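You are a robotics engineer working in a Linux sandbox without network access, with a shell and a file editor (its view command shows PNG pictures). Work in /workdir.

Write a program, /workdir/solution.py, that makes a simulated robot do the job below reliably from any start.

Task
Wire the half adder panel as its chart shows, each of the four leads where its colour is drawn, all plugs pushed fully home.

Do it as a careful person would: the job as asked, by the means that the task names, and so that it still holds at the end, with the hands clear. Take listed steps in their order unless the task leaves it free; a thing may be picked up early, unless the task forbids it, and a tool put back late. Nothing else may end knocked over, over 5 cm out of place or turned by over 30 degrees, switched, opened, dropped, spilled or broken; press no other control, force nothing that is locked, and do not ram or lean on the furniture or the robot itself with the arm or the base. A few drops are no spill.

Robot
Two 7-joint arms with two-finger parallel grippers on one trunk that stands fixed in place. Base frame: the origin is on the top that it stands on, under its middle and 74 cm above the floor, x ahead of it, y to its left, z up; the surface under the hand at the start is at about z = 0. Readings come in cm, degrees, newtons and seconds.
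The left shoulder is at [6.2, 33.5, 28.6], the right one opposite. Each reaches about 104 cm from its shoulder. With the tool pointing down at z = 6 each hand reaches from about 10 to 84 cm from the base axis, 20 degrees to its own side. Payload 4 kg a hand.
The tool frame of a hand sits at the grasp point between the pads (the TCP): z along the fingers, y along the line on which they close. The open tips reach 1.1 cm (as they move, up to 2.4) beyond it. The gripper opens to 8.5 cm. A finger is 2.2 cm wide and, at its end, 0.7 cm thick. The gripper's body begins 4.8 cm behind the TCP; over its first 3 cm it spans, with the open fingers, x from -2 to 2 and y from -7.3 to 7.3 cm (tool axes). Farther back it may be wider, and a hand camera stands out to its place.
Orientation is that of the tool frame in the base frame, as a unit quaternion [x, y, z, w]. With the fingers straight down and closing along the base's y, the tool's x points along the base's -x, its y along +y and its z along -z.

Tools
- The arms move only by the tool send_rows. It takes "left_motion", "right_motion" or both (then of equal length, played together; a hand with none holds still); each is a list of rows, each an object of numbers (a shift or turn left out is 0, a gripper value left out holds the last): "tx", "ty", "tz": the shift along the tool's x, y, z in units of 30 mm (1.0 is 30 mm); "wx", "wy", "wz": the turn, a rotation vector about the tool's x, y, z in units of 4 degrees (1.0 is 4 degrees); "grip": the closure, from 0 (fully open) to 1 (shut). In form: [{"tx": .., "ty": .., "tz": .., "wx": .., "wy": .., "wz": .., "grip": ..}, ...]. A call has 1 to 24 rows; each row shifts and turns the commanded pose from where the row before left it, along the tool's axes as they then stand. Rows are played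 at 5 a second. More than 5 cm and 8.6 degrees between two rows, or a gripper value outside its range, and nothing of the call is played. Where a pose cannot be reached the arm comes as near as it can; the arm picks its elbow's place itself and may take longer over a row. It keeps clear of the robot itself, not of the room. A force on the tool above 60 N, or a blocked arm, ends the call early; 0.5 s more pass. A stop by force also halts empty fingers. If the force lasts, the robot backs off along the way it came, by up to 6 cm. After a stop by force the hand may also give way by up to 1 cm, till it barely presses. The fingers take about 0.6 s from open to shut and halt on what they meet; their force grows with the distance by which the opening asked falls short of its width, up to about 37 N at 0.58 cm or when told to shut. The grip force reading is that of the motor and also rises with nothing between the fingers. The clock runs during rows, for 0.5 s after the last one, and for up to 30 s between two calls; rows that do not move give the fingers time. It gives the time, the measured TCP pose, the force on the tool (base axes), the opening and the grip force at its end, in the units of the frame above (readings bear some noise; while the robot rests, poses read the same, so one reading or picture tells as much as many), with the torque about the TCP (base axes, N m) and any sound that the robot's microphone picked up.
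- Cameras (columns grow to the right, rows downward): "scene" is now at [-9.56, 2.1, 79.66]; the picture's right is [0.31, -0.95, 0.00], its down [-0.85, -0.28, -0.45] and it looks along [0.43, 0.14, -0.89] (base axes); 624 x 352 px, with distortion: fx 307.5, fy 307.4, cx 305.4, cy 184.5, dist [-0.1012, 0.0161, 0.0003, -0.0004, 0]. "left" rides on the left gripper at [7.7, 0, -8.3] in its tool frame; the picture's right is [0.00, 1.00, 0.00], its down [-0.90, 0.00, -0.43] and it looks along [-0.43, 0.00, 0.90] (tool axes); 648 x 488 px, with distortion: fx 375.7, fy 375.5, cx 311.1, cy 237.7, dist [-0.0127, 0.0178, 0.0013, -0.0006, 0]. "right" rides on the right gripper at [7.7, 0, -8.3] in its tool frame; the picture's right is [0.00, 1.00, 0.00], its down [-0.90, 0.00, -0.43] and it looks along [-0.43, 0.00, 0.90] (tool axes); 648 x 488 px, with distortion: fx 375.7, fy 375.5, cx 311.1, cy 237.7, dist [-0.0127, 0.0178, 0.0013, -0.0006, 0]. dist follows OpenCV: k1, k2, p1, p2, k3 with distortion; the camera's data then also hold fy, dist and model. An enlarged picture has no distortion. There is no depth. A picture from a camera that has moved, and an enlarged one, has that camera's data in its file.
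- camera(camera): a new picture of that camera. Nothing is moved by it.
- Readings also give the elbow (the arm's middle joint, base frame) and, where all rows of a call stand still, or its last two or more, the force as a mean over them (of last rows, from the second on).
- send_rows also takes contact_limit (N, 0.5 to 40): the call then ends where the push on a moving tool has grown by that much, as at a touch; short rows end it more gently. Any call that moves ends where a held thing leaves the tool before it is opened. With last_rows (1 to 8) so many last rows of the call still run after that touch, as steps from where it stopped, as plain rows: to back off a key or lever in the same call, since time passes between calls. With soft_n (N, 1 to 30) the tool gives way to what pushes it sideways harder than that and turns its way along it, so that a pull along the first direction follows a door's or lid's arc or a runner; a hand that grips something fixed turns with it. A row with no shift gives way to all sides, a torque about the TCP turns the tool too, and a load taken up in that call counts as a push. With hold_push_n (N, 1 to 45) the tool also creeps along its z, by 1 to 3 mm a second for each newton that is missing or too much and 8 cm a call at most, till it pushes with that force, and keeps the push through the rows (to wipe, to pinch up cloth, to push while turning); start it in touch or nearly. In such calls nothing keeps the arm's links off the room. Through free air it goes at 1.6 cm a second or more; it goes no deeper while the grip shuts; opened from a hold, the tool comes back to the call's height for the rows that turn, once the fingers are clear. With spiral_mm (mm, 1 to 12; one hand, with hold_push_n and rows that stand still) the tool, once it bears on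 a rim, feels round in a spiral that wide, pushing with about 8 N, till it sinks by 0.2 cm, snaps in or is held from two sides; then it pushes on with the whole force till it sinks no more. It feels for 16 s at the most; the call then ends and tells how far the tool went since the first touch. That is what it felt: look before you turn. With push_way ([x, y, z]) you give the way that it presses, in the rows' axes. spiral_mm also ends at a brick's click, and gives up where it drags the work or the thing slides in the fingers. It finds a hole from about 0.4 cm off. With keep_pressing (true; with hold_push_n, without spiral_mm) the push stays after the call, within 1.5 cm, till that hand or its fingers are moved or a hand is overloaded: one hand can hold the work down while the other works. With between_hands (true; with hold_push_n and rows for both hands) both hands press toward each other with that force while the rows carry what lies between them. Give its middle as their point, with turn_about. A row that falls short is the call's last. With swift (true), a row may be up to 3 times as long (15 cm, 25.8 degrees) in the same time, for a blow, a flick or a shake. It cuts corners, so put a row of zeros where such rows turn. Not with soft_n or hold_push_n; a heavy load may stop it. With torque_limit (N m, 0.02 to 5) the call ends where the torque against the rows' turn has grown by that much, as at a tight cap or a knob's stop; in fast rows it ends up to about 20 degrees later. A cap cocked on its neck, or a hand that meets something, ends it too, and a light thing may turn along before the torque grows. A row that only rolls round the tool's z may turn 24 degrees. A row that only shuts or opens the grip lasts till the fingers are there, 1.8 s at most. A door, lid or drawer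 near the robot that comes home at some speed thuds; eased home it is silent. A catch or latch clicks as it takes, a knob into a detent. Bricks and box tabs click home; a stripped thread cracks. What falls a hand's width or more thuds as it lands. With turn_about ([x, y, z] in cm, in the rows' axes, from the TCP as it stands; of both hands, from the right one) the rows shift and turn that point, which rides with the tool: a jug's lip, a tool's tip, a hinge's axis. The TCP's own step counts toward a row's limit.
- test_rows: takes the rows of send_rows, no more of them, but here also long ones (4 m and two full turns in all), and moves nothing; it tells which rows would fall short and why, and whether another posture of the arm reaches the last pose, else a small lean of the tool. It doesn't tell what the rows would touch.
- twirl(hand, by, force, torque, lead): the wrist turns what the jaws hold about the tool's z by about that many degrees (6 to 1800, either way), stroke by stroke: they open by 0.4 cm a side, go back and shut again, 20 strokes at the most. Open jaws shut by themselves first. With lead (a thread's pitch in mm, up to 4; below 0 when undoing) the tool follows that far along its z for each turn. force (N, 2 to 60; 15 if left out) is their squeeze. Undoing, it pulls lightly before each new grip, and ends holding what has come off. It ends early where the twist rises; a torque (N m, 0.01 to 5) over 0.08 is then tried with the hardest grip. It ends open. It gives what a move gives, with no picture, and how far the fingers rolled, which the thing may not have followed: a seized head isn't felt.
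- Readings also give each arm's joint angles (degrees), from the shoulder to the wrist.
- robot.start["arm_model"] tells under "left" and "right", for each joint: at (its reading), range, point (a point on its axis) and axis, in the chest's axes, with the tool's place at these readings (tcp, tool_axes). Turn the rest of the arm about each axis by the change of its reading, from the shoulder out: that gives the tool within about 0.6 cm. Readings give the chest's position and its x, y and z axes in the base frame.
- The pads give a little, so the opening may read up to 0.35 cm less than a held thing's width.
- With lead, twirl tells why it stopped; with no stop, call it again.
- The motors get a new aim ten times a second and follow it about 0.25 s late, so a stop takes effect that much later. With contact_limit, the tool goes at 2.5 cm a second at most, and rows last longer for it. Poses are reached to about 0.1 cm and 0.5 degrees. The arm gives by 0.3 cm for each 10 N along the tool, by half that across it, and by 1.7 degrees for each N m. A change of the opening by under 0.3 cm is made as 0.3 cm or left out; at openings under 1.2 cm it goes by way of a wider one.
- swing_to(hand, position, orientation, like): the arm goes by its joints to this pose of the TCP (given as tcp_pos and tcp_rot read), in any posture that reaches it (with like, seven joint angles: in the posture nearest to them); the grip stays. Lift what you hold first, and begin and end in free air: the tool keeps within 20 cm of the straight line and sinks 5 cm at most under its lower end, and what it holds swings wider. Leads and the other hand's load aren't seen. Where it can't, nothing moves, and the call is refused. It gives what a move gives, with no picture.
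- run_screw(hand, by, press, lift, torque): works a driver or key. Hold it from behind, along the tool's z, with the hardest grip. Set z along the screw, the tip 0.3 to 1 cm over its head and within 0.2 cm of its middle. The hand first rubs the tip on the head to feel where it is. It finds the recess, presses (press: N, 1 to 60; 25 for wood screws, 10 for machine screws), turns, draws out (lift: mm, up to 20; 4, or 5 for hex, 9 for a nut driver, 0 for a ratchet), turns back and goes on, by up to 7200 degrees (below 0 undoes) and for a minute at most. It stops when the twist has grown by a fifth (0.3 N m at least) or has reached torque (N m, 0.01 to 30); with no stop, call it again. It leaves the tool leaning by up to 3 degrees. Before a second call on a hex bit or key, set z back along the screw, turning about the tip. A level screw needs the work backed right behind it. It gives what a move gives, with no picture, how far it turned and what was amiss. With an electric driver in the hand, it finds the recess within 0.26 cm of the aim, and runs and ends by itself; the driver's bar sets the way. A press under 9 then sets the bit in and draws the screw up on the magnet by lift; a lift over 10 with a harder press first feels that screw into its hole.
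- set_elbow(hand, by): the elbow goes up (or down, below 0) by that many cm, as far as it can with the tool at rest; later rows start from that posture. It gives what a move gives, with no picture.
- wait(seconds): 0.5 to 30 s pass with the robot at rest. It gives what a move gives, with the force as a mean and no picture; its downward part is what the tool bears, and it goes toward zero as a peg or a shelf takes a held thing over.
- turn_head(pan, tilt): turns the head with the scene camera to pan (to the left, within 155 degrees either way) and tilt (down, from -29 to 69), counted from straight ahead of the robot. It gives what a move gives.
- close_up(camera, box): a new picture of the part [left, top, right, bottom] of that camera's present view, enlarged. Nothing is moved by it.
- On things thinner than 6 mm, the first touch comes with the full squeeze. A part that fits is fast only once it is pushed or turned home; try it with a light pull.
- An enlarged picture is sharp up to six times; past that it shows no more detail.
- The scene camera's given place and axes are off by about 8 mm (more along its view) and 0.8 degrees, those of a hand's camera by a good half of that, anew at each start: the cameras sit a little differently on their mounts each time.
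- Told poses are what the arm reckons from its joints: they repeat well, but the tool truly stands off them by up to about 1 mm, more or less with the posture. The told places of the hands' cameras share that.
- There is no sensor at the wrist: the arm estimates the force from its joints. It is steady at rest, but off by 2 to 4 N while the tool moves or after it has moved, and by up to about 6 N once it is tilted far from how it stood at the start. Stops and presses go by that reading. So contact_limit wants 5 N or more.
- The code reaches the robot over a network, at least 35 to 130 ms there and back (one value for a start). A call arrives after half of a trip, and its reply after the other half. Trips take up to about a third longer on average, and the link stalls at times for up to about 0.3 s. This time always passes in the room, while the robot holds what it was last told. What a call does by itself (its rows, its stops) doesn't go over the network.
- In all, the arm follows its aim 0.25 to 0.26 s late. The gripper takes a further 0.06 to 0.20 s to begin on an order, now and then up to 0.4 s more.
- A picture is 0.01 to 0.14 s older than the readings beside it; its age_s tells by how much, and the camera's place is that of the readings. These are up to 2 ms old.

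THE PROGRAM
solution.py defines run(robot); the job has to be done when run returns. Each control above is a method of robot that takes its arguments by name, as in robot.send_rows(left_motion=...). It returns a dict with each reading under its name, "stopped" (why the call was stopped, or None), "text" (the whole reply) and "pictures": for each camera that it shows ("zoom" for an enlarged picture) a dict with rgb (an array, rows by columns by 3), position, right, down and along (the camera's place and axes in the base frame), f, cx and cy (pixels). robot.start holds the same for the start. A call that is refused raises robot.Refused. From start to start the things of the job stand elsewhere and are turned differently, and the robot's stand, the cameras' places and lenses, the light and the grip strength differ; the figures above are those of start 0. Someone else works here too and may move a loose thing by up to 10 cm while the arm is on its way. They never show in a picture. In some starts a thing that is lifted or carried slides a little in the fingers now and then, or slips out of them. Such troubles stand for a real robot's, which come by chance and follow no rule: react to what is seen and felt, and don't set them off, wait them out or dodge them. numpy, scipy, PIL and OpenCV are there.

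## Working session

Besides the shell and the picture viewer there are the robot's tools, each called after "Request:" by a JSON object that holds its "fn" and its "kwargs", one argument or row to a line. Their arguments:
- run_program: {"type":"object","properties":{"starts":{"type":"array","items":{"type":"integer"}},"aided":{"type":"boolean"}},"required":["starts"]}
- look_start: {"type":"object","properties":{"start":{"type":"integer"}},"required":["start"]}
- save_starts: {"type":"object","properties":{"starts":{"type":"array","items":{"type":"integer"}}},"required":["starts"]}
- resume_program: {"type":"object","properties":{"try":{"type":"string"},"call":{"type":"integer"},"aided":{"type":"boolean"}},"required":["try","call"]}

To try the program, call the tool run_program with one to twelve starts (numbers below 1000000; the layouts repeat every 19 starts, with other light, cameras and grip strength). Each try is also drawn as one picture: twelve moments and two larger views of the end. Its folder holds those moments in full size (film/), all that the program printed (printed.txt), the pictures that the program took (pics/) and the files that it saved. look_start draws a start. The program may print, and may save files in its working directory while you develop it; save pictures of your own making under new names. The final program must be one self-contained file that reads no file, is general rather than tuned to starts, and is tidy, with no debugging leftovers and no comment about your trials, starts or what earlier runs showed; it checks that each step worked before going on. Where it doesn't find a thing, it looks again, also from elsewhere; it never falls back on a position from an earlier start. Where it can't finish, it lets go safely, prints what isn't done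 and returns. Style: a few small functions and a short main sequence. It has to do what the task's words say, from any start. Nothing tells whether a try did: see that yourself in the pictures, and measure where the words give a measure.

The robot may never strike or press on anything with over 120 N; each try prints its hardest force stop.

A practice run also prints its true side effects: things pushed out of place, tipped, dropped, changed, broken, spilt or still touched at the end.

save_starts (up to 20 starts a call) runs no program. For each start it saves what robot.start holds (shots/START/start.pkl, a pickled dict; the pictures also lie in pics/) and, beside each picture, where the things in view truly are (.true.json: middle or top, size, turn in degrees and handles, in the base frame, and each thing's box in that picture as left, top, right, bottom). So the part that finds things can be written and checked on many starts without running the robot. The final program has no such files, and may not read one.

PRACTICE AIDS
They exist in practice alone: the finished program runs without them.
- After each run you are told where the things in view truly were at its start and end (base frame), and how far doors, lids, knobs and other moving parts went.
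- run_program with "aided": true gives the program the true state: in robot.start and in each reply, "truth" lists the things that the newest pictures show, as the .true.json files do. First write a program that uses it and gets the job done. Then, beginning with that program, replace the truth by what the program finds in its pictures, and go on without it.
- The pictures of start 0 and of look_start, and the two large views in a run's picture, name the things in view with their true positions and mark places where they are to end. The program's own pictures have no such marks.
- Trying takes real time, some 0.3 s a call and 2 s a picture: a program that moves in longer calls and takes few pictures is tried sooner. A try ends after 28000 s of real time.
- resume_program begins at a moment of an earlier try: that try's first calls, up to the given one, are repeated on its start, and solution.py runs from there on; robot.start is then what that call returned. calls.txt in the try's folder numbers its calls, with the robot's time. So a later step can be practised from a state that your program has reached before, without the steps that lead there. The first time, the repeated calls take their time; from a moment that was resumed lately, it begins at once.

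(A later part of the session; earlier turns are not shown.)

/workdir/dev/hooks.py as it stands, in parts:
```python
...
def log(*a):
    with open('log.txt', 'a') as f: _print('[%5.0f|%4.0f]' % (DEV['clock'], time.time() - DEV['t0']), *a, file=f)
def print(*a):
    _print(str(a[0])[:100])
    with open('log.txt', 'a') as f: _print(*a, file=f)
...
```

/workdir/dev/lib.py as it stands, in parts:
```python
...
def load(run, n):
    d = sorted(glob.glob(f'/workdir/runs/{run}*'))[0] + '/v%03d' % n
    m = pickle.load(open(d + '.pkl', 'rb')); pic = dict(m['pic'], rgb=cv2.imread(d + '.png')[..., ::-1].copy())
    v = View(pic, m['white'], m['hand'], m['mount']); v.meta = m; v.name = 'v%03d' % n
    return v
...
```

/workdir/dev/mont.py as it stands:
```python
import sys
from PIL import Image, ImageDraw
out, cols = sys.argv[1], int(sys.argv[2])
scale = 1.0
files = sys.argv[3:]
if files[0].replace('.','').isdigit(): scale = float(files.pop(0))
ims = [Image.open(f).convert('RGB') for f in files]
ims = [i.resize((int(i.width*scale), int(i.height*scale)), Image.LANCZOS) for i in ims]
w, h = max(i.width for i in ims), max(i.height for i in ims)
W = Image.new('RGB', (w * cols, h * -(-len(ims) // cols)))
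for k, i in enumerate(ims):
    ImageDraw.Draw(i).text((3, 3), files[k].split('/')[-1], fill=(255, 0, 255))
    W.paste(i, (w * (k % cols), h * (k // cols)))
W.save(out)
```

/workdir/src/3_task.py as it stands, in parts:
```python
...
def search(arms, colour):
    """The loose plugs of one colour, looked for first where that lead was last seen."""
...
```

```bash
cd /workdir; awk -F'[][|]' '$2>=460 && $2<=645' runs/014_start2/log.txt | cut -c1-200 | grep -v "0\.[36][0-9]*\] \[" | head -70
```

```text
[  462| 556]  travel right n 75 i 0 q [ 43.  56.  -3.  59. -16.  97. 150.] tcp [33.2  7.5 14.2]
[  463| 558]  fit ['v079', 'v080'] [0.92 0.92] c=[26.26 10.09  0.74] yaw=-77.5 tilt=81.4 d [-0.01  0.01  0.01] [-0.1  0. ]  TRUE [26.2, 10.0, 0.8] -86.0 81
[  467| 561]  fit ['v079', 'v080', 'v081'] [0.92 0.92 0.9 ] c=[26.28 10.09  0.75] yaw=-77.5 tilt=81.5 d [-0.    0.   -0.02] [0.  0.1]  TRUE [26.2, 10.0, 0.8] -86.0 81
[  471| 563]  grip 1.25 37.0 F [0.4 0.  1. ] tcp [27.97 10.53  3.02]
[  483| 581]  travel right n 370 i 17 q [ 48.  44. -17.  95.  77.  -2. 122.] tcp [37.4 30.4 14.6]
[  483| 582]  fit ['v083'] [0.74] c=[37.87 32.29 12.41] yaw=57.0 tilt=0.5 d [-0.    0.02  0.08] [ 0.4 -0.1]  TRUE [37.9, 32.2, 12.5] -61.0 1
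[  487| 588]  fit ['v084'] [0.71] c=[37.87 32.31  6.92] yaw=167.9 tilt=0.2 d [-0.    0.   -0.01] [-0.  -0.1]  TRUE [37.9, 32.3, 7.0] -61.0 1
[  487| 588]  sight_socket -> [37.89 32.21  3.37]
[  488| 591]  fit ['v085'] [0.64] c=[37.88 32.32  6.2 ] yaw=95.8 tilt=0.8 d [-0.   -0.02  0.03] [ 0.8 -0. ]  TRUE [37.9, 32.3, 6.3] -61.0 1
[  493| 600]  entered [ 0.04  0.01 -0.46] F [ 0.9 -4.7  6. ]
[  502| 615]  bear 26 F [ -0.9 -10.6  24.1] tcp [37.54 30.48  6.98]
[  510| 632]  fit ['v086'] [0.83] c=[37.91 32.21  4.95] yaw=-102.5 tilt=0.8 d [ 0.    0.   -0.47] [-0.8  0. ]  TRUE [37.9, 32.2, 5.0] -59.0 1
[  510| 632]  fit ['v086'] [0.83] c=[37.91 32.21  4.95] yaw=-102.3 tilt=0.8 d [ 0.    0.   -0.17] [-0.8  0. ]  TRUE [37.9, 32.2, 5.0] -59.0 1
[  510| 632]  fit ['v086'] [0.83] c=[37.91 32.21  4.95] yaw=-102.6 tilt=0.8 d [0.   0.   0.13] [-0.8  0. ]  TRUE [37.9, 32.2, 5.0] -59.0 1
[  510| 632] NOTE rise 0.47/0.36 (0.5)
[  513| 636]  grip 1.25 37.9 F [ 1.  -3.8  2.3] tcp [37.43 30.31  6.96]
[  522| 652]  bear 30 F [ -4.3 -15.6  28.1] tcp [37.54 30.53  6.78]
[  531| 668]  fit ['v087'] [0.78] c=[37.9  32.21  4.97] yaw=-104.2 tilt=0.6 d [ 0.   0.  -0.5] [-0.6  0. ]  TRUE [37.9, 32.2, 5.0] -59.0 1
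[  531| 668]  fit ['v087'] [0.78] c=[37.9  32.21  4.97] yaw=-104.5 tilt=0.6 d [ 0.   0.  -0.2] [-0.6  0. ]  TRUE [37.9, 32.2, 5.0] -59.0 1
[  531| 668]  fit ['v087'] [0.78] c=[37.9  32.21  4.97] yaw=-104.5 tilt=0.6 d [0.  0.  0.1] [-0.6  0. ]  TRUE [37.9, 32.2, 5.0] -59.0 1
[  531| 668] NOTE rise 0.50/0.44 (0.5)
[  534| 673]  grip 1.25 35.5 F [ 0.3 -2.3  1.8] tcp [37.43 30.32  6.94]
[  537| 679]  fit ['v088'] [0.72] c=[37.88 32.22  6.12] yaw=65.1 tilt=0.9 d [0.   0.02 0.  ] [ 0.7 -0. ]  TRUE [37.9, 32.3, 6.1] -60.0 1
[  542| 686]  entered [ 0.   -0.02 -0.42] F [-0.3 -4.7  7.8]
[  550| 699]  bear 26 F [ -3.9 -12.3  24.9] tcp [37.53 30.51  6.82]
[  558| 713]  fit ['v089'] [0.79] c=[37.9  32.21  5.  ] yaw=-104.9 tilt=0.6 d [ 0.    0.01 -0.52] [-0.6  0. ]  TRUE [37.9, 32.2, 5.0] -58.0 1
[  558| 713]  fit ['v089'] [0.79] c=[37.9  32.21  5.  ] yaw=-104.8 tilt=0.6 d [ 0.    0.01 -0.22] [-0.6  0. ]  TRUE [37.9, 32.2, 5.0] -58.0 1
[  558| 713]  fit ['v089'] [0.81] c=[37.9  32.21  5.  ] yaw=-105.1 tilt=0.6 d [0.   0.01 0.08] [-0.6 -0. ]  TRUE [37.9, 32.2, 5.0] -58.0 1
[  558| 713] NOTE rise 0.52/0.46 (0.5)
[  561| 717]  grip 1.25 38.4 F [-0.7 -1.9  2.6] tcp [37.41 30.36  7.01]
[  570| 730]  bear 30 F [ -6.6 -13.7  28.1] tcp [37.55 30.56  6.84]
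[  579| 746]  fit ['v090'] [0.89] c=[37.9  32.21  4.98] yaw=-102.4 tilt=0.5 d [ 0.    0.   -0.51] [-0.5  0. ]  TRUE [37.9, 32.2, 5.0] -58.0 1
[  579| 746]  fit ['v090'] [0.89] c=[37.9  32.21  4.98] yaw=-102.4 tilt=0.5 d [ 0.    0.   -0.21] [-0.5  0. ]  TRUE [37.9, 32.2, 5.0] -58.0 1
[  579| 746]  fit ['v090'] [0.89] c=[37.9  32.21  4.98] yaw=-102.7 tilt=0.5 d [0.   0.   0.09] [-0.5  0. ]  TRUE [37.9, 32.2, 5.0] -58.0 1
[  579| 746] NOTE rise 0.51/0.49 (0.5)
[  582| 750]  grip 1.25 35.7 F [ 1.  -2.4  1.7] tcp [37.42 30.14  6.57]
[  586| 757]  fit ['v091'] [0.61] c=[37.79 32.28  6.73] yaw=130.9 tilt=0.6 d [-0.    0.06 -0.4 ] [ 0.4 -0.1]  TRUE [37.9, 32.5, 6.7] -58.0 1
[  597| 778]  entered [-0.04 -0.14 -0.44] F [-0.7 -5.2  7.7]
[  606| 791]  bear 26 F [ -3.5 -11.3  24. ] tcp [37.51 30.45  6.55]
[  615| 807]  fit ['v092'] [0.54] c=[37.92 32.2   4.49] yaw=-105.6 tilt=1.0 d [-0.   -0.01 -0.02] [-1. -0.]  TRUE [38.0, 32.3, 5.2] -59.0 4
[  615| 808]  fit ['v092'] [0.78] c=[37.93 32.2   5.21] yaw=-104.6 tilt=1.1 d [ 0.   -0.02 -0.44] [-1.1  0. ]  TRUE [38.0, 32.3, 5.2] -59.0 4
[  615| 808]  fit ['v092'] [0.78] c=[37.93 32.2   5.21] yaw=-104.5 tilt=1.1 d [ 0.   -0.02 -0.14] [-1.1  0. ]  TRUE [38.0, 32.3, 5.2] -59.0 4
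[  615| 808] NOTE rise 0.74/0.61 (0.7)
[  617| 812]  grip 1.25 37.1 F [ 1.5 -2.   1.7] tcp [37.49 30.27  7.21]
[  626| 827]  bear 30 F [ -1.7 -11.7  27.6] tcp [37.59 30.59  7.03]
[  635| 844]  fit ['v093'] [0.92] c=[37.93 32.2   5.19] yaw=-103.5 tilt=1.5 d [ 0.   -0.01 -0.72] [-1.5  0. ]  TRUE [38.0, 32.3, 5.2] -58.0 3
[  635| 844]  fit ['v093'] [0.92] c=[37.93 32.2   5.19] yaw=-103.4 tilt=1.5 d [ 0.   -0.01 -0.42] [-1.5  0. ]  TRUE [38.0, 32.3, 5.2] -58.0 3
[  635| 844]  fit ['v093'] [0.92] c=[37.93 32.2   5.2 ] yaw=-103.4 tilt=1.5 d [ 0.   -0.01 -0.12] [-1.5  0. ]  TRUE [38.0, 32.3, 5.2] -58.0 3
[  635| 844] NOTE rise 0.72/0.71 (0.7)
[  638| 849]  grip 1.25 35.3 F [ 0.3 -2.   2. ] tcp [37.37 30.05  6.65]
[  644| 858] lay_down 
[  644| 863] NOTE refused swing_to was refused: it found no way there; nothing moved [ 37.  46. -36.  93.  78.  10. 128.] [ 44.  61. -35.  65.  12.  20.  29.]
```

```bash
cd /workdir; awk -F'[][|]' '$2>=75 && $2<=320' runs/014_start6/log.txt | cut -c1-200 | grep -v "STOP" | head -70
```

```text
[   83|  98]  travel right n 903 i 22 q [ 27.   0.  -2. 105. -11.  70.  64.] tcp [ 32.7 -12.   32.4]
[   86| 105]  find v013 red ['c=[32.73 -3.42  0.6 ] yaw=-86.3 tilt=89.9', 'c=[32.8  -7.42  0.6 ] yaw=-87.8 tilt=90.3']  TRUE [32.5, -3.3, 0.6] -87.0 90; [32.7, -7.3, 0.6] -87.0 90
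[   93| 114]  travel right n 1078 i 2 q [ 26. -18.   0. 124. -18.  61.  56.] tcp [ 24.2 -14.4  31.4]
[   96| 118]  fit ['v016', 'v017', 'v018'] [0.89 0.92 0.92] c=[32.69 -3.39  0.43] yaw=-87.9 tilt=87.5 d [-0.21 -0.03  0.05] [ 3.7 -2.5]  TRUE [32.5, -3.3, 0.6] -87.0 90
[   96| 118]  fit ['v016', 'v017', 'v018'] [0.9  0.92 0.92] c=[32.85 -7.42  0.53] yaw=-87.4 tilt=88.1 d [-0.11 -0.03  0.06] [ 3.9 -1.9]  TRUE [32.7, -7.3, 0.6] -87.0 90
[   96| 122]  plan_pick -> None
[   96| 130]  plan_rescue -> ('right', 'c=[32.84 -7.42  0.61] yaw=-87.4 tilt=90.0')
[  112| 138]  travel right n 1587 i 19 q [ 34.  22.   1. 108.  -9.  63. -26.] tcp [ 31.3 -11.5  17.6]
[  114| 142]  fit ['v019', 'v020'] [0.93 0.92] c=[32.89 -7.39  0.69] yaw=-87.7 tilt=90.0 d [ 0.08  0.04 -0.05] [-0.3  0. ]  TRUE [32.7, -7.3, 0.6] -87.0 90
[  118| 144]  fit ['v019', 'v020', 'v021'] [0.89 0.92 0.89] c=[32.9  -7.4   0.66] yaw=-87.7 tilt=90.0 d [ 0.05 -0.01 -0.06] [-0. -0.]  TRUE [32.7, -7.3, 0.6] -87.0 90
[  122| 147]  grip 1.22 35.5 F [-1.1  1.6  1.8] tcp [33.78 -7.33  2.9 ]
[  127| 154] lay_down 
[  134| 165]  travel right n 218 i 0 q [ 43.  26.  -2. 110.  14.  55.  36.] tcp [ 34.7 -13.1  13.8]
[  139| 175]  release c=[ 34.66 -13.89   0.8 ] yaw=0.3 tilt=89.9 F [-4.   1.3  4.8]
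[  148| 186]  travel right n 903 i 18 q [42.  9. -3. 93. -0. 77. 30.] tcp [32.6 -6.3 32.9]
[  152| 194]  find v022 red ['c=[ 34.09 -14.17   0.59] yaw=-43.8 tilt=90.2', 'c=[32.77 -3.37  0.61] yaw=-86.5 tilt=89.6']  TRUE [32.5, -3.4, 0.6] -89.0 90; [34.1, -14.0, 1.0] -41.0 89
[  158| 202]  travel right n 1251 i 0 q [ 40.  -3.   1. 104.  -1.  77.  37.] tcp [ 28.3 -14.1  33.4]
[  161| 207]  fit ['v025', 'v026', 'v027'] [0.92 0.92 0.93] c=[ 34.19 -14.06   0.88] yaw=-40.7 tilt=88.4 d [ 0.25 -0.1  -0.3 ] [ 2.8 -1.6]  TRUE [34.1, -14.0, 1.0] -41.0 89
[  165| 214]  travel right n 1075 i 18 q [42. 17.  2. 81. -1. 81. 35.] tcp [39.1 -3.5 33.5]
[  168| 219]  fit ['v028', 'v029', 'v030'] [0.92 0.92 0.92] c=[32.64 -3.51  0.38] yaw=-88.3 tilt=88.5 d [-0.25  0.05  0.17] [-0.5 -2. ]  TRUE [32.5, -3.4, 0.6] -89.0 90
[  168| 223]  plan_pick -> ('right', 'c=[ 34.22 -14.11   0.61] yaw=-40.7 tilt=90.0')
[  184| 232]  travel right n 65 i 0 q [  49.   54.   26.   69.   -6.   98. -155.] tcp [ 41.3 -11.8  13.9]
[  185| 235]  fit ['v031', 'v032'] [0.93 0.92] c=[ 34.23 -14.     0.74] yaw=-40.7 tilt=89.8 d [ 0.12  0.06 -0.09] [ 0.  -0.2]  TRUE [34.1, -14.0, 1.0] -41.0 89
[  189| 238]  fit ['v031', 'v032', 'v033'] [0.92 0.92 0.92] c=[ 34.24 -14.     0.75] yaw=-40.7 tilt=89.6 d [ 0.14 -0.01 -0.  ] [-0.  -0.4]  TRUE [34.1, -14.0, 1.0] -41.0 89
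[  193| 242]  grip 1.22 35.7 F [-1.8 -0.5  0.1] tcp [ 35.43 -12.64   2.71]
[  207| 263]  travel right n 281 i 19 q [ 34.  40.  16. 112. -79.  62. -36.] tcp [38.6  6.8 14.3]
[  207| 266]  fit ['v035'] [0.68] c=[38.11  8.73 12.41] yaw=-89.3 tilt=0.6 d [-0.   -0.02  0.06] [-0.5 -0.1]  TRUE [38.0, 8.5, 12.5] 14.0 1
[  210| 270]  fit ['v036'] [0.72] c=[38.1   8.69  6.91] yaw=-121.4 tilt=0.1 d [ 0.   -0.02 -0.01] [ 0.1 -0. ]  TRUE [38.0, 8.5, 7.0] 14.0 1
[  210| 271]  sight_socket -> [38.11  8.66  3.38]
[  211| 273]  fit ['v037'] [0.67] c=[38.12  8.68  6.26] yaw=141.7 tilt=0.4 d [-0.    0.01  0.05] [ 0.3 -0.1]  TRUE [38.0, 8.4, 6.4] 15.0 1
[  252| 322]  entered [-0.15  0.41 -0.49] F [-1.6  7.1  5.7]
[  257| 329]   TEXT heard: snap snap
[  261| 332]  bear 26 F [-3.1  3.6 24.7] tcp [38.46  7.01  6.28]
[  268| 339]  fit ['v038'] [0.89] c=[38.1   8.66  4.47] yaw=112.0 tilt=0.1 d [0.   0.01 0.02] [ 0.1 -0. ]  TRUE [37.9, 8.8, 4.5] 15.0 0
[  268| 339]  fit ['v038'] [0.89] c=[38.1   8.66  4.47] yaw=114.6 tilt=0.1 d [0.   0.01 0.32] [ 0.1 -0. ]  TRUE [37.9, 8.8, 4.5] 15.0 0
[  268| 339]  fit ['v038'] [0.64] c=[38.1   8.66  4.81] yaw=102.7 tilt=0.1 d [-0.    0.01  0.27] [0.1 0. ]  TRUE [37.9, 8.8, 4.5] 15.0 0
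[  268| 339] NOTE rise -0.02/-0.09 (0.0)
[  268| 339]  release c=[37.96  9.03  4.39] yaw=-166.3 tilt=0.8 F [-0.9  1.3  3.1]
[  272| 342] plug_in ======== red 0 cpu 57
[  278| 347]  travel right n 903 i 18 q [43.  9. -1. 93. -1. 77. 31.] tcp [32.7 -6.2 32.8]
[  282| 353]  find v039 red ['c=[32.24 -1.58  0.65] yaw=-60.7 tilt=90.3']  TRUE [32.0, -1.6, 0.7] 120.0 85; [37.9, 8.8, 4.5] 15.0 0
[  288| 359]  travel right n 1020 i 1 q [ 45.  -5.  -3. 108.  -6.  67.  29.] tcp [25. -7. 33.]
[  291| 363]  fit ['v042', 'v043', 'v044'] [0.92 0.92 0.92] c=[32.1  -1.64  0.6 ] yaw=-63.5 tilt=86.2 d [-0.1  -0.06  0.25] [ 1.3 -4.5]  TRUE [32.0, -1.6, 0.7] 120.0 85
[  291| 366]  plan_pick -> None
[  291| 370]  plan_rescue -> None
[  291| 370] tug NOTE
[  291| 370]  cord_paths -> 6
[  299| 374] plug_in ======== red 0 cpu 70
[  302| 378]  travel right n 903 i 0 q [ 53.  -1.  -8. 104.  -1.  76.  15.] tcp [20.6 -6.3 32.9]
[  307| 383]  find v045 red ['c=[32.17 -1.47  0.6 ] yaw=-67.7 tilt=90.4']  TRUE [32.0, -1.6, 0.7] 120.0 85; [37.9, 8.8, 4.5] 15.0 0
[  313| 390]  travel right n 1022 i 3 q [56.  8.  1. 92. -1. 78. 34.] tcp [26.6 -1.5 33.5]
[  316| 395]  fit ['v048', 'v049', 'v050'] [0.92 0.92 0.82] c=[32.08 -1.65  0.83] yaw=-63.6 tilt=84.9 d [ 0.14  0.02 -0.03] [ 2.4 -4.9]  TRUE [32.0, -1.6, 0.7] 120.0 85
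[  316| 398]  plan_pick -> None
[  316| 403]  plan_rescue -> None
[  316| 403] tug NOTE
[  316| 403]  cord_paths -> 16
```

```bash
cd /workdir; d=runs/014_start6; python dev/mont.py pics/m.png 3 0.8 $d/v013.png $d/v039.png $d/v042.png $d/v036.png $d/v037.png $d/v038.png
```

```text
(no output)
```

View /workdir/pics/m.png

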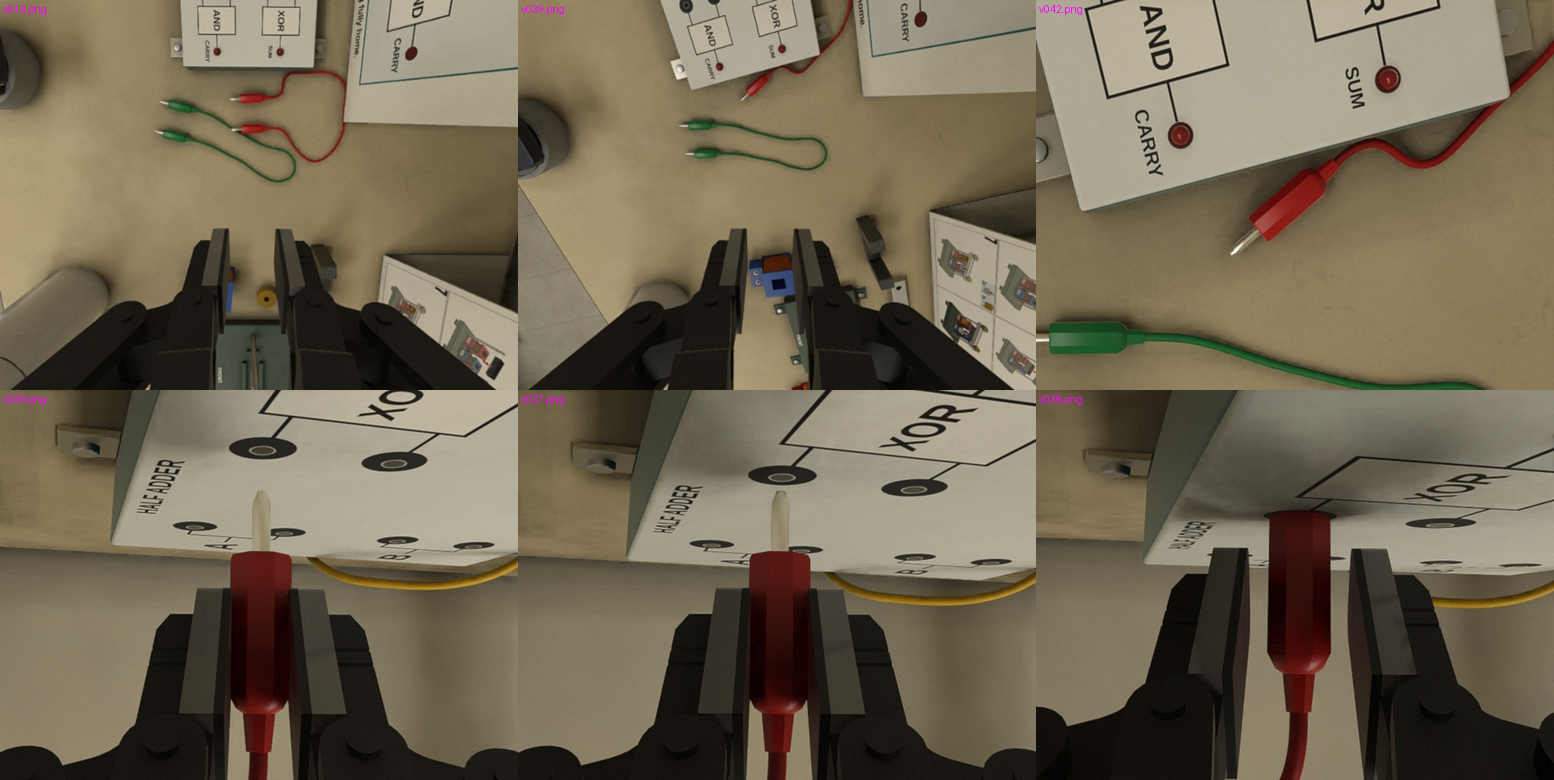

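```bash
cd /workdir; show(){ awk -F'[][|]' -v a=$2 -v b=$3 '$2>=a && $2<=b' runs/014_start$1/log.txt | cut -c1-190; echo; }; show 15 1025 1075; show 15 1328 1345; show 0 1344 1385;  show 1 1327 1340; show 1 770 800
```

```text
[ 1032|1248]  travel left n 192 i 17 q [ 57.  30.  -1. 125.  36.  64.  19.] tcp [29.8 25.3 14.4]
[ 1032|1250]  fit ['v140'] [0.72] c=[30.31 27.28 12.52] yaw=80.6 tilt=0.9 d [ 0.   -0.01 -0.  ] [0.8 0.1]  TRUE [30.3, 27.2, 12.5] -149.0 1
[ 1035|1256]  fit ['v141'] [0.75] c=[30.4  27.27  6.84] yaw=35.4 tilt=0.7 d [ 0.    0.03 -0.05] [0.5 0.1]  TRUE [30.4, 27.2, 6.8] -149.0 0
[ 1035|1256]  sight_socket -> [30.31 27.28  3.39]
[ 1036|1259]  fit ['v142'] [0.79] c=[30.34 27.27  6.22] yaw=-160.3 tilt=0.6 d [-0.   -0.01  0.04] [-0.2 -0.1]  TRUE [30.4, 27.2, 6.2] -149.0 1
[ 1041|1268]  entered [-0.03 -0.01 -0.64] F [ 1.8 -1.7  6.7]
[ 1044|1274]   TEXT heard: snap snap
[ 1048|1282]  bear 26 F [ 1.  -3.2 26.7] tcp [29.78 25.22  6.33]
[ 1053|1294]  fit ['v143'] [0.81] c=[30.28 27.29  4.49] yaw=-102.3 tilt=0.2 d [ 0.    0.04 -0.  ] [-0.2  0. ]  TRUE [30.3, 27.2, 4.5] -149.0 1
[ 1053|1294]  fit ['v143'] [0.81] c=[30.28 27.29  4.49] yaw=-103.1 tilt=0.2 d [0.   0.04 0.3 ] [-0.2  0. ]  TRUE [30.3, 27.2, 4.5] -149.0 1
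[ 1053|1294]  fit ['v143'] [0.81] c=[30.28 27.29  4.49] yaw=-102.7 tilt=0.2 d [0.   0.04 0.6 ] [-0.2  0. ]  TRUE [30.3, 27.2, 4.5] -149.0 1
[ 1053|1294] NOTE rise 0.00/0.01 (0.0)
[ 1053|1294]  release c=[30.27 27.3   4.38] yaw=-25.5 tilt=0.4 F [ 0.3 -1.7  3.6]
[ 1057|1301]   TEXT heard: pop pop
[ 1057|1301] plug_in ======== yellow 6 cpu 171
[ 1061|1309]  travel left n 721 i 33 q [44. 11. -4. 91.  0. 78. 28.] tcp [32.6  4.2 32.9]
[ 1065|1315]  find v144 yellow ['c=[34.09  5.42  1.22] yaw=-14.0 tilt=84.5', 'c=[34.85  9.79  1.61] yaw=160.8 tilt=20.1', 'c=[35.06 28.19  3.04] yaw=-21.4 tilt=89.8']  TRUE [34.7, 27.2, 4.5]
[ 1071|1322]  travel left n 926 i 15 q [46.  4. -4. 96. -0. 78. 25.] tcp [28.2  6.  34.2]
[ 1074|1327]  fit ['v147', 'v148', 'v149'] [0.74 0.93 0.92] c=[34.03  5.47  0.99] yaw=-10.8 tilt=81.8 d [ 0.22 -0.04  0.19] [ 0.9 -7.8]  TRUE [34.0, 5.4, 1.1] 170.0 67

[ 1328|1654]  fit ['v196'] [0.69] c=[27.08 27.27  4.55] yaw=-109.5 tilt=0.1 d [-0.    0.03 -0.05] [-0.1 -0. ]  TRUE [27.1, 27.2, 4.5] 30.0 1
[ 1328|1654]  fit ['v196'] [0.69] c=[27.08 27.27  4.55] yaw=-113.5 tilt=0.1 d [-0.    0.03  0.25] [-0.1 -0. ]  TRUE [27.1, 27.2, 4.5] 30.0 1
[ 1328|1654]  fit ['v196'] [0.57] c=[27.08 27.27  4.85] yaw=-107.7 tilt=0.2 d [-0.    0.03  0.25] [-0.2 -0. ]  TRUE [27.1, 27.2, 4.5] 30.0 1
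[ 1328|1654] NOTE rise 0.05/-0.03 (0.0)
[ 1328|1654]  release c=[27.11 27.28  4.37] yaw=57.5 tilt=0.2 F [1.7 0.4 1.4]
[ 1332|1663] inspect 
[ 1338|1668]  travel left n 641 i 33 q [13.  3. -3. 93. -1. 83. 60.] tcp [38.5 23.2 36.3]
[ 1341|1672]  fit ['v197', 'v198', 'v199'] [0.78 0.65 0.76] c=[37.91 18.89  4.5 ] yaw=77.2 tilt=0.3 d [-0.05 -0.02 -0.02] [-0.1  0.3]  TRUE [37.9, 18.8, 4.5] -89.0 0
[ 1341|1672]  fit ['v197', 'v198', 'v199'] [0.44 0.53 0.53] c=[37.89 27.34  4.52] yaw=-178.0 tilt=0.4 d [-0.08 -0.08 -0.03] [ 0.4 -0. ]  TRUE [37.9, 27.2, 4.5] -105.0 1
[ 1341|1673]  fit ['v197', 'v198', 'v199'] [0.62 0.53 0.53] c=[34.7  27.3   4.59] yaw=-118.0 tilt=0.2 d [-0.07 -0.03 -0.1 ] [ 0.1 -0.2]  TRUE [34.7, 27.2, 4.5] -163.0 0
[ 1341|1673]  fit ['v197', 'v198', 'v199'] [0.62 0.79 0.72] c=[34.69 18.85  4.68] yaw=29.8 tilt=0.7 d [-0.07  0.03 -0.19] [-0.6  0.3]  TRUE [34.7, 18.8, 4.6] -13.0 0
[ 1341|1673]  fit ['v197', 'v198', 'v199'] [0. 0. 0.] c=[30.37 27.27  4.49] yaw=90.0 tilt=0.0 d [ 0.  0. -0.] [0. 0.]  TRUE [34.7, 18.8, 4.6] -13.0 0
[ 1341|1673]  fit ['v197', 'v198', 'v199'] [0.71 0.9  0.74] c=[30.29 18.91  4.66] yaw=-147.5 tilt=0.4 d [-0.08 -0.05 -0.17] [ 0.3 -0.2]  TRUE [30.3, 18.8, 4.5] -176.0 0
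[ 1341|1673]  fit ['v197', 'v198', 'v199'] [0.82 0.62 0.62] c=[27.09 18.88  4.56] yaw=134.3 tilt=0.2 d [-0.07 -0.01 -0.07] [0.2 0.2]  TRUE [27.1, 18.8, 4.5] -16.0 1
[ 1341|1673]  fit ['v197', 'v198', 'v199'] [0.85 0.56 0.83] c=[27.12 27.22  4.58] yaw=119.1 tilt=0.2 d [-0.04  0.04 -0.1 ] [0.1 0.2]  TRUE [27.1, 27.2, 4.5] 30.0 1
[ 1341|1673] plug_in ======== blue 2 cpu 215

[ 1344|1696]  fit ['v207'] [0.69] c=[27.22 17.22  4.47] yaw=-176.7 tilt=0.1 d [ 0.   -0.04 -0.03] [-0.1  0. ]  TRUE [27.1, 17.2, 4.5] 144.0 1
[ 1344|1696]  fit ['v207'] [0.69] c=[27.22 17.22  4.47] yaw=-177.9 tilt=0.1 d [ 0.   -0.04  0.27] [-0.1  0. ]  TRUE [27.1, 17.2, 4.5] 144.0 1
[ 1344|1696]  fit ['v207'] [0.56] c=[27.22 17.22  5.01] yaw=-172.5 tilt=0.1 d [ 0.   -0.04  0.03] [-0.1  0. ]  TRUE [27.1, 17.2, 4.5] 144.0 1
[ 1344|1696] NOTE rise 0.03/0.05 (0.0)
[ 1344|1696]  release c=[27.23 17.24  4.41] yaw=25.7 tilt=0.3 F [-0.7 -0.2  2.9]
[ 1348|1702] inspect 
[ 1353|1707]  travel right n 534 i 4 q [58. 12. -1. 85. -6. 73. 33.] tcp [26.6  7.2 35.7]
[ 1357|1711]  fit ['v208', 'v209', 'v210'] [0.79 0.9  0.54] c=[38.02  8.88  4.58] yaw=-50.2 tilt=0.3 d [-0.02 -0.   -0.1 ] [-0.2 -0.2]  TRUE [37.9, 8.8, 4.5] 15.0 0
[ 1357|1711]  fit ['v208', 'v209', 'v210'] [0.64 0.38 0.58] c=[38.02 17.31  4.52] yaw=-135.2 tilt=0.2 d [-0.02 -0.04 -0.04] [ 0.1 -0.1]  TRUE [37.9, 17.2, 4.5] -76.0 0
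[ 1357|1711]  fit ['v208', 'v209', 'v210'] [0.58 0.43 0.74] c=[34.82 17.31  4.5 ] yaw=-138.0 tilt=0.6 d [-0.03 -0.04 -0.02] [ 0.4 -0.4]  TRUE [34.7, 17.2, 4.5] -34.0 0
[ 1357|1711]  fit ['v208', 'v209', 'v210'] [0.67 0.89 0.51] c=[34.82  8.92  4.46] yaw=24.2 tilt=0.4 d [-0.02 -0.03  0.02] [-0.3  0.1]  TRUE [34.7, 8.8, 4.5] -149.0 1
[ 1357|1712]  fit ['v208', 'v209', 'v210'] [0.64 0.54 0.65] c=[30.4  17.31  4.63] yaw=-144.3 tilt=0.8 d [-0.04 -0.04 -0.14] [ 0.7 -0.5]  TRUE [30.3, 17.2, 4.5] -75.0 0
[ 1357|1712]  fit ['v208', 'v209', 'v210'] [0.74 0.67 0.51] c=[30.44  8.91  4.69] yaw=-17.6 tilt=0.6 d [-0.   -0.02 -0.21] [-0.6 -0.2]  TRUE [30.3, 8.8, 4.5] -170.0 1
[ 1357|1712]  fit ['v208', 'v209', 'v210'] [0.85 0.54 0.58] c=[27.22  8.95  4.59] yaw=0.5 tilt=0.6 d [-0.02 -0.06 -0.11] [-0.6  0. ]  TRUE [27.1, 8.9, 4.5] -104.0 1
[ 1357|1712]  fit ['v208', 'v209', 'v210'] [0.57 0.49 0.51] c=[27.23 17.3   5.43] yaw=-147.4 tilt=0.7 d [-0.01 -0.04 -0.95] [ 0.6 -0.4]  TRUE [27.1, 17.2, 4.5] 144.0 1
[ 1357|1712] plug_in ======== green 3 cpu 215
[ 1362|1717]  travel right n 904 i 21 q [45.  9.  2. 93. -1. 77. 46.] tcp [32.7 -6.2 32.9]
[ 1370|1734]  travel right n 1067 i 3 q [ 41. -16.  -0. 115.  -1.  79.  49.] tcp [ 20.6 -19.2  32.9]
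[ 1379|1744]  travel right n 759 i 23 q [ 42.   8.   1. 102. -19.  58.  57.] tcp [32.7  1.7 30.7]
[ 1382|1755]  find v217 green ['c=[26.8  17.36  4.14] yaw=-87.8 tilt=15.7']  TRUE [27.1, 17.2, 4.5] 144.0 1; [27.1, 8.9, 4.5] -104.0 1

[ 1327|1670]  fit ['v202'] [0.9] c=[27.12 17.14  4.49] yaw=-143.8 tilt=0.1 d [ 0.   -0.01  0.01] [-0.1 -0. ]  TRUE [27.1, 17.2, 4.5] 1.0 1
[ 1327|1670]  fit ['v202'] [0.9] c=[27.12 17.14  4.49] yaw=-143.0 tilt=0.1 d [ 0.   -0.01  0.31] [-0.1 -0. ]  TRUE [27.1, 17.2, 4.5] 1.0 1
[ 1327|1670]  fit ['v202'] [0.9] c=[27.12 17.14  4.49] yaw=-143.2 tilt=0.1 d [ 0.   -0.01  0.61] [-0.1 -0. ]  TRUE [27.1, 17.2, 4.5] 1.0 1
[ 1327|1670] NOTE rise -0.01/-0.07 (0.0)
[ 1327|1670]  release c=[27.03 17.18  4.43] yaw=103.8 tilt=0.1 F [1.1 0.8 0.5]
[ 1331|1674] inspect 
[ 1340|1681]  travel left n 546 i 19 q [  47.   16.   -1.   79.   10.   91. -123.] tcp [36.9  7.3 35.7]

[  774| 962]  entered [ 0.25  0.03 -0.27] F [ 3.5 -0.6 11.3]
[  782| 976]  bear 26 F [ 4.7 -2.8 23.5] tcp [28.75 17.24  6.52]
[  786| 984]  fit ['v120'] [0.08] c=[30.18 17.17  4.71] yaw=-168.1 tilt=0.1 d [ 0.   -0.02 -0.23] [-0.1  0. ]  TRUE [31.1, 17.3, 4.5] -52.0 66
[  786| 984]  fit ['v120'] [0.08] c=[30.18 17.17  4.72] yaw=-158.9 tilt=0.0 d [ 0.   -0.02  0.06] [-0.  0.]  TRUE [31.1, 17.3, 4.5] -52.0 66
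[  786| 984]  fit ['v120'] [0.03] c=[30.18 17.17  5.06] yaw=-14.5 tilt=0.0 d [ 0.   -0.02  0.01] [0. 0.]  TRUE [31.1, 17.3, 4.5] -52.0 66
[  786| 984] NOTE rise 0.40/-0.21 (0.0)
[  788| 989]  grip 0.0 19.0 F [3.9 2.4 5.5] tcp [28.23 17.36  7.15]
[  790| 990]   STOP right send_rows stopped in row 4 (right hand): the held thing left the tool; the commanded pose is now the measured one [89.6 50.5  0.2 95.  60.4 54.2 44.5] [28.23 17.11 
[  790| 991]  release c=[30.2  17.16  6.22] yaw=-28.1 tilt=0.1 F [ 4.3  2.9 -0.1]
[  794| 993] plug_in ======== blue 2 cpu 114
[  800| 998]  travel right n 901 i 18 q [46.  8.  2. 94. -1. 77. 31.] tcp [32.4 -6.3 32.8]
```

```bash
cd /workdir; d=runs/014_start15; python dev/mont.py pics/m.png 3 0.8 $d/v142.png $d/v143.png $d/v144.png $d/v197.png runs/014_start0/v208.png runs/014_start0/v209.png;  awk -F'[][|]' '$2>=1340 && $2<=1345' runs/014_start1/log.txt | cut -c1-190
```

```text
[ 1340|1681]  travel left n 546 i 19 q [  47.   16.   -1.   79.   10.   91. -123.] tcp [36.9  7.3 35.7]
[ 1343|1685]  fit ['v203', 'v204', 'v205'] [0.53 0.5  0.67] c=[37.88  8.78  4.71] yaw=12.8 tilt=0.5 d [ 0.09 -0.01 -0.22] [-0.5  0.1]  TRUE [37.9, 8.8, 4.5] -135.0 0
[ 1343|1685]  fit ['v203', 'v204', 'v205'] [0.82 0.81 0.74] c=[37.91 17.23  4.59] yaw=126.0 tilt=0.1 d [ 0.13 -0.07 -0.1 ] [0.1 0.1]  TRUE [37.9, 17.2, 4.5] -119.0 1
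[ 1343|1686]  fit ['v203', 'v204', 'v205'] [0.72 0.79 0.82] c=[34.72 17.24  4.58] yaw=-171.1 tilt=0.6 d [ 0.14 -0.1  -0.09] [ 0.6 -0.1]  TRUE [34.7, 17.2, 4.5] 41.0 1
[ 1343|1686]  fit ['v203', 'v204', 'v205'] [0.69 0.56 0.76] c=[34.71  8.81  4.59] yaw=42.9 tilt=1.0 d [ 0.12 -0.04 -0.1 ] [-0.7  0.7]  TRUE [34.7, 8.8, 4.5] -150.0 1
[ 1343|1686]  fit ['v203', 'v204', 'v205'] [0.04 0.26 0.38] c=[30.28 17.25  5.3 ] yaw=-174.4 tilt=0.4 d [ 0.1  -0.11 -0.8 ] [ 0.4 -0. ]  TRUE [30.3, 17.2, 4.5] 46.0 0
[ 1343|1686]  fit ['v203', 'v204', 'v205'] [0.61 0.64 0.92] c=[30.3   8.81  5.51] yaw=-105.3 tilt=0.3 d [ 0.1  -0.06 -1.01] [ 0.1 -0.2]  TRUE [30.3, 8.8, 4.5] 137.0 1
[ 1343|1686]  fit ['v203', 'v204', 'v205'] [0.44 0.62 0.9 ] c=[27.08  8.85  4.46] yaw=7.8 tilt=0.2 d [ 0.09 -0.1   0.03] [-0.2  0. ]  TRUE [27.1, 8.8, 4.5] -15.0 1
[ 1343|1686]  fit ['v203', 'v204', 'v205'] [0.6  0.9  0.49] c=[27.07 17.18  5.63] yaw=-70.1 tilt=0.6 d [ 0.08 -0.04 -1.14] [-0.2 -0.6]  TRUE [27.1, 17.2, 4.5] 1.0 1
[ 1343|1686] plug_in ======== blue 2 cpu 185
```

View /workdir/pics/m.png

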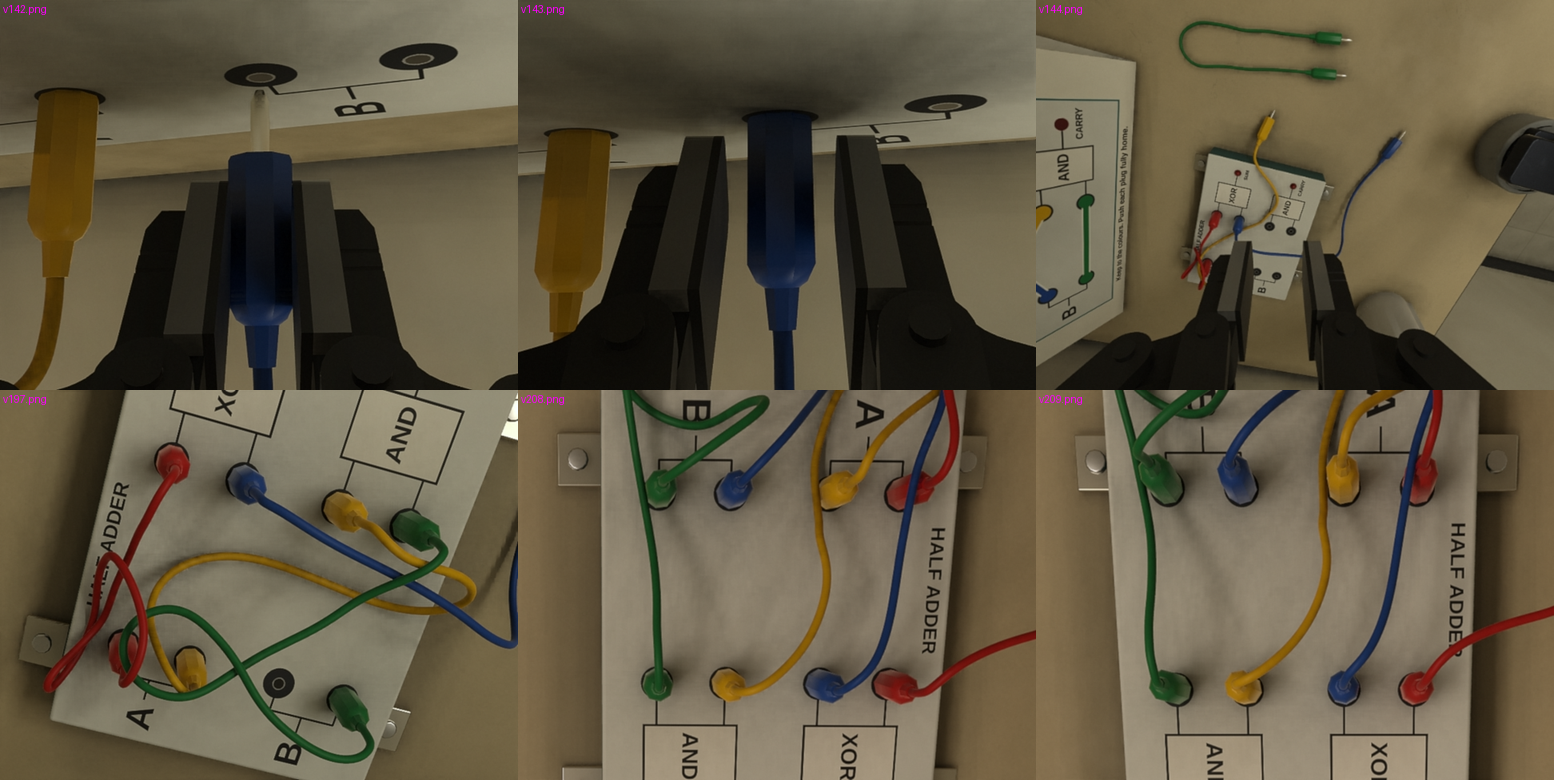

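```bash
cd /workdir; cat dev/track.py; cat > dev/rises.py <<'EOF'
import sys,glob,pickle,re,numpy as np
sys.path.insert(0,'dev')
SOCK=np.array([[x, y] for y in (4.2, -4.2) for x in (5.4, 2.2, -2.2, -5.4)])
for d in sys.argv[1:]:
    L=open(d+'/log.txt').read(); last={}; print('--',d)
    for f in sorted(glob.glob(d+'/v*.pkl')):
        m=pickle.load(open(f,'rb')); n=f[-8:-4]
        if not m['truth']: continue
        for i,c in m['seated'].items():
            s=m['panel'][:2,3]+SOCK[i]
            T=[t for t in m['truth'] if t['name']==c+' banana plug' and np.linalg.norm(np.array(t['centre'][:2])-s)<1]
            if T:
                z=T[0]['centre'][2]
                if i in last and z!=last[i][0]:
                    tm=[re.search(r'\[ *(\d+)\|[^\n]*%s'%k,L) for k in (last[i][1],n)]
                    print('  socket',i,c,last[i],'->',z,n,[t and t.group(1) for t in tm],'tilt',T[0]['tilt'])
                last[i]=(z,n)
EOF
python dev/rises.py runs/014* runs/012*
```

```text
import sys,glob,pickle,numpy as np
run=sys.argv[1]; xy=np.array([float(sys.argv[2]),float(sys.argv[3])]); last=None
for f in sorted(glob.glob(f'/workdir/runs/{run}/v*.pkl')):
    m=pickle.load(open(f,'rb'))
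    for t in m['truth'] or []:
        if 'plug' in t['name'] and np.linalg.norm(np.array(t['centre'][:2])-xy)<0.6:
            k=(t['centre'][2],t['tilt'])
            if k!=last: print(f[-8:-4],k,end='; '); last=k
print()
-- runs/014_start0
-- runs/014_start1
-- runs/014_start13
  socket 5 blue (4.5, 'v180') -> 4.6 v181 ['1052', None] tilt 0
  socket 2 blue (4.5, 'v180') -> 4.8 v181 ['1052', None] tilt 0
  socket 7 green (4.5, 'v180') -> 4.6 v181 ['1052', None] tilt 1
-- runs/014_start15
  socket 5 blue (4.5, 'v143') -> 4.6 v144 ['1053', '1065'] tilt 1
-- runs/014_start18
-- runs/014_start2
-- runs/014_start6
-- runs/014_start8
  socket 1 yellow (4.5, 'v169') -> 4.6 v170 ['1098', '1110'] tilt 1Traceback (most recent call last):
  File "/workdir/dev/rises.py", line 5, in <module>
    L=open(d+'/log.txt').read(); last={}; print('--',d)
      ~~~~^^^^^^^^^^^^^^
FileNotFoundError: [Errno 2] No such file or directory: 'runs/012_start0/log.txt'
```

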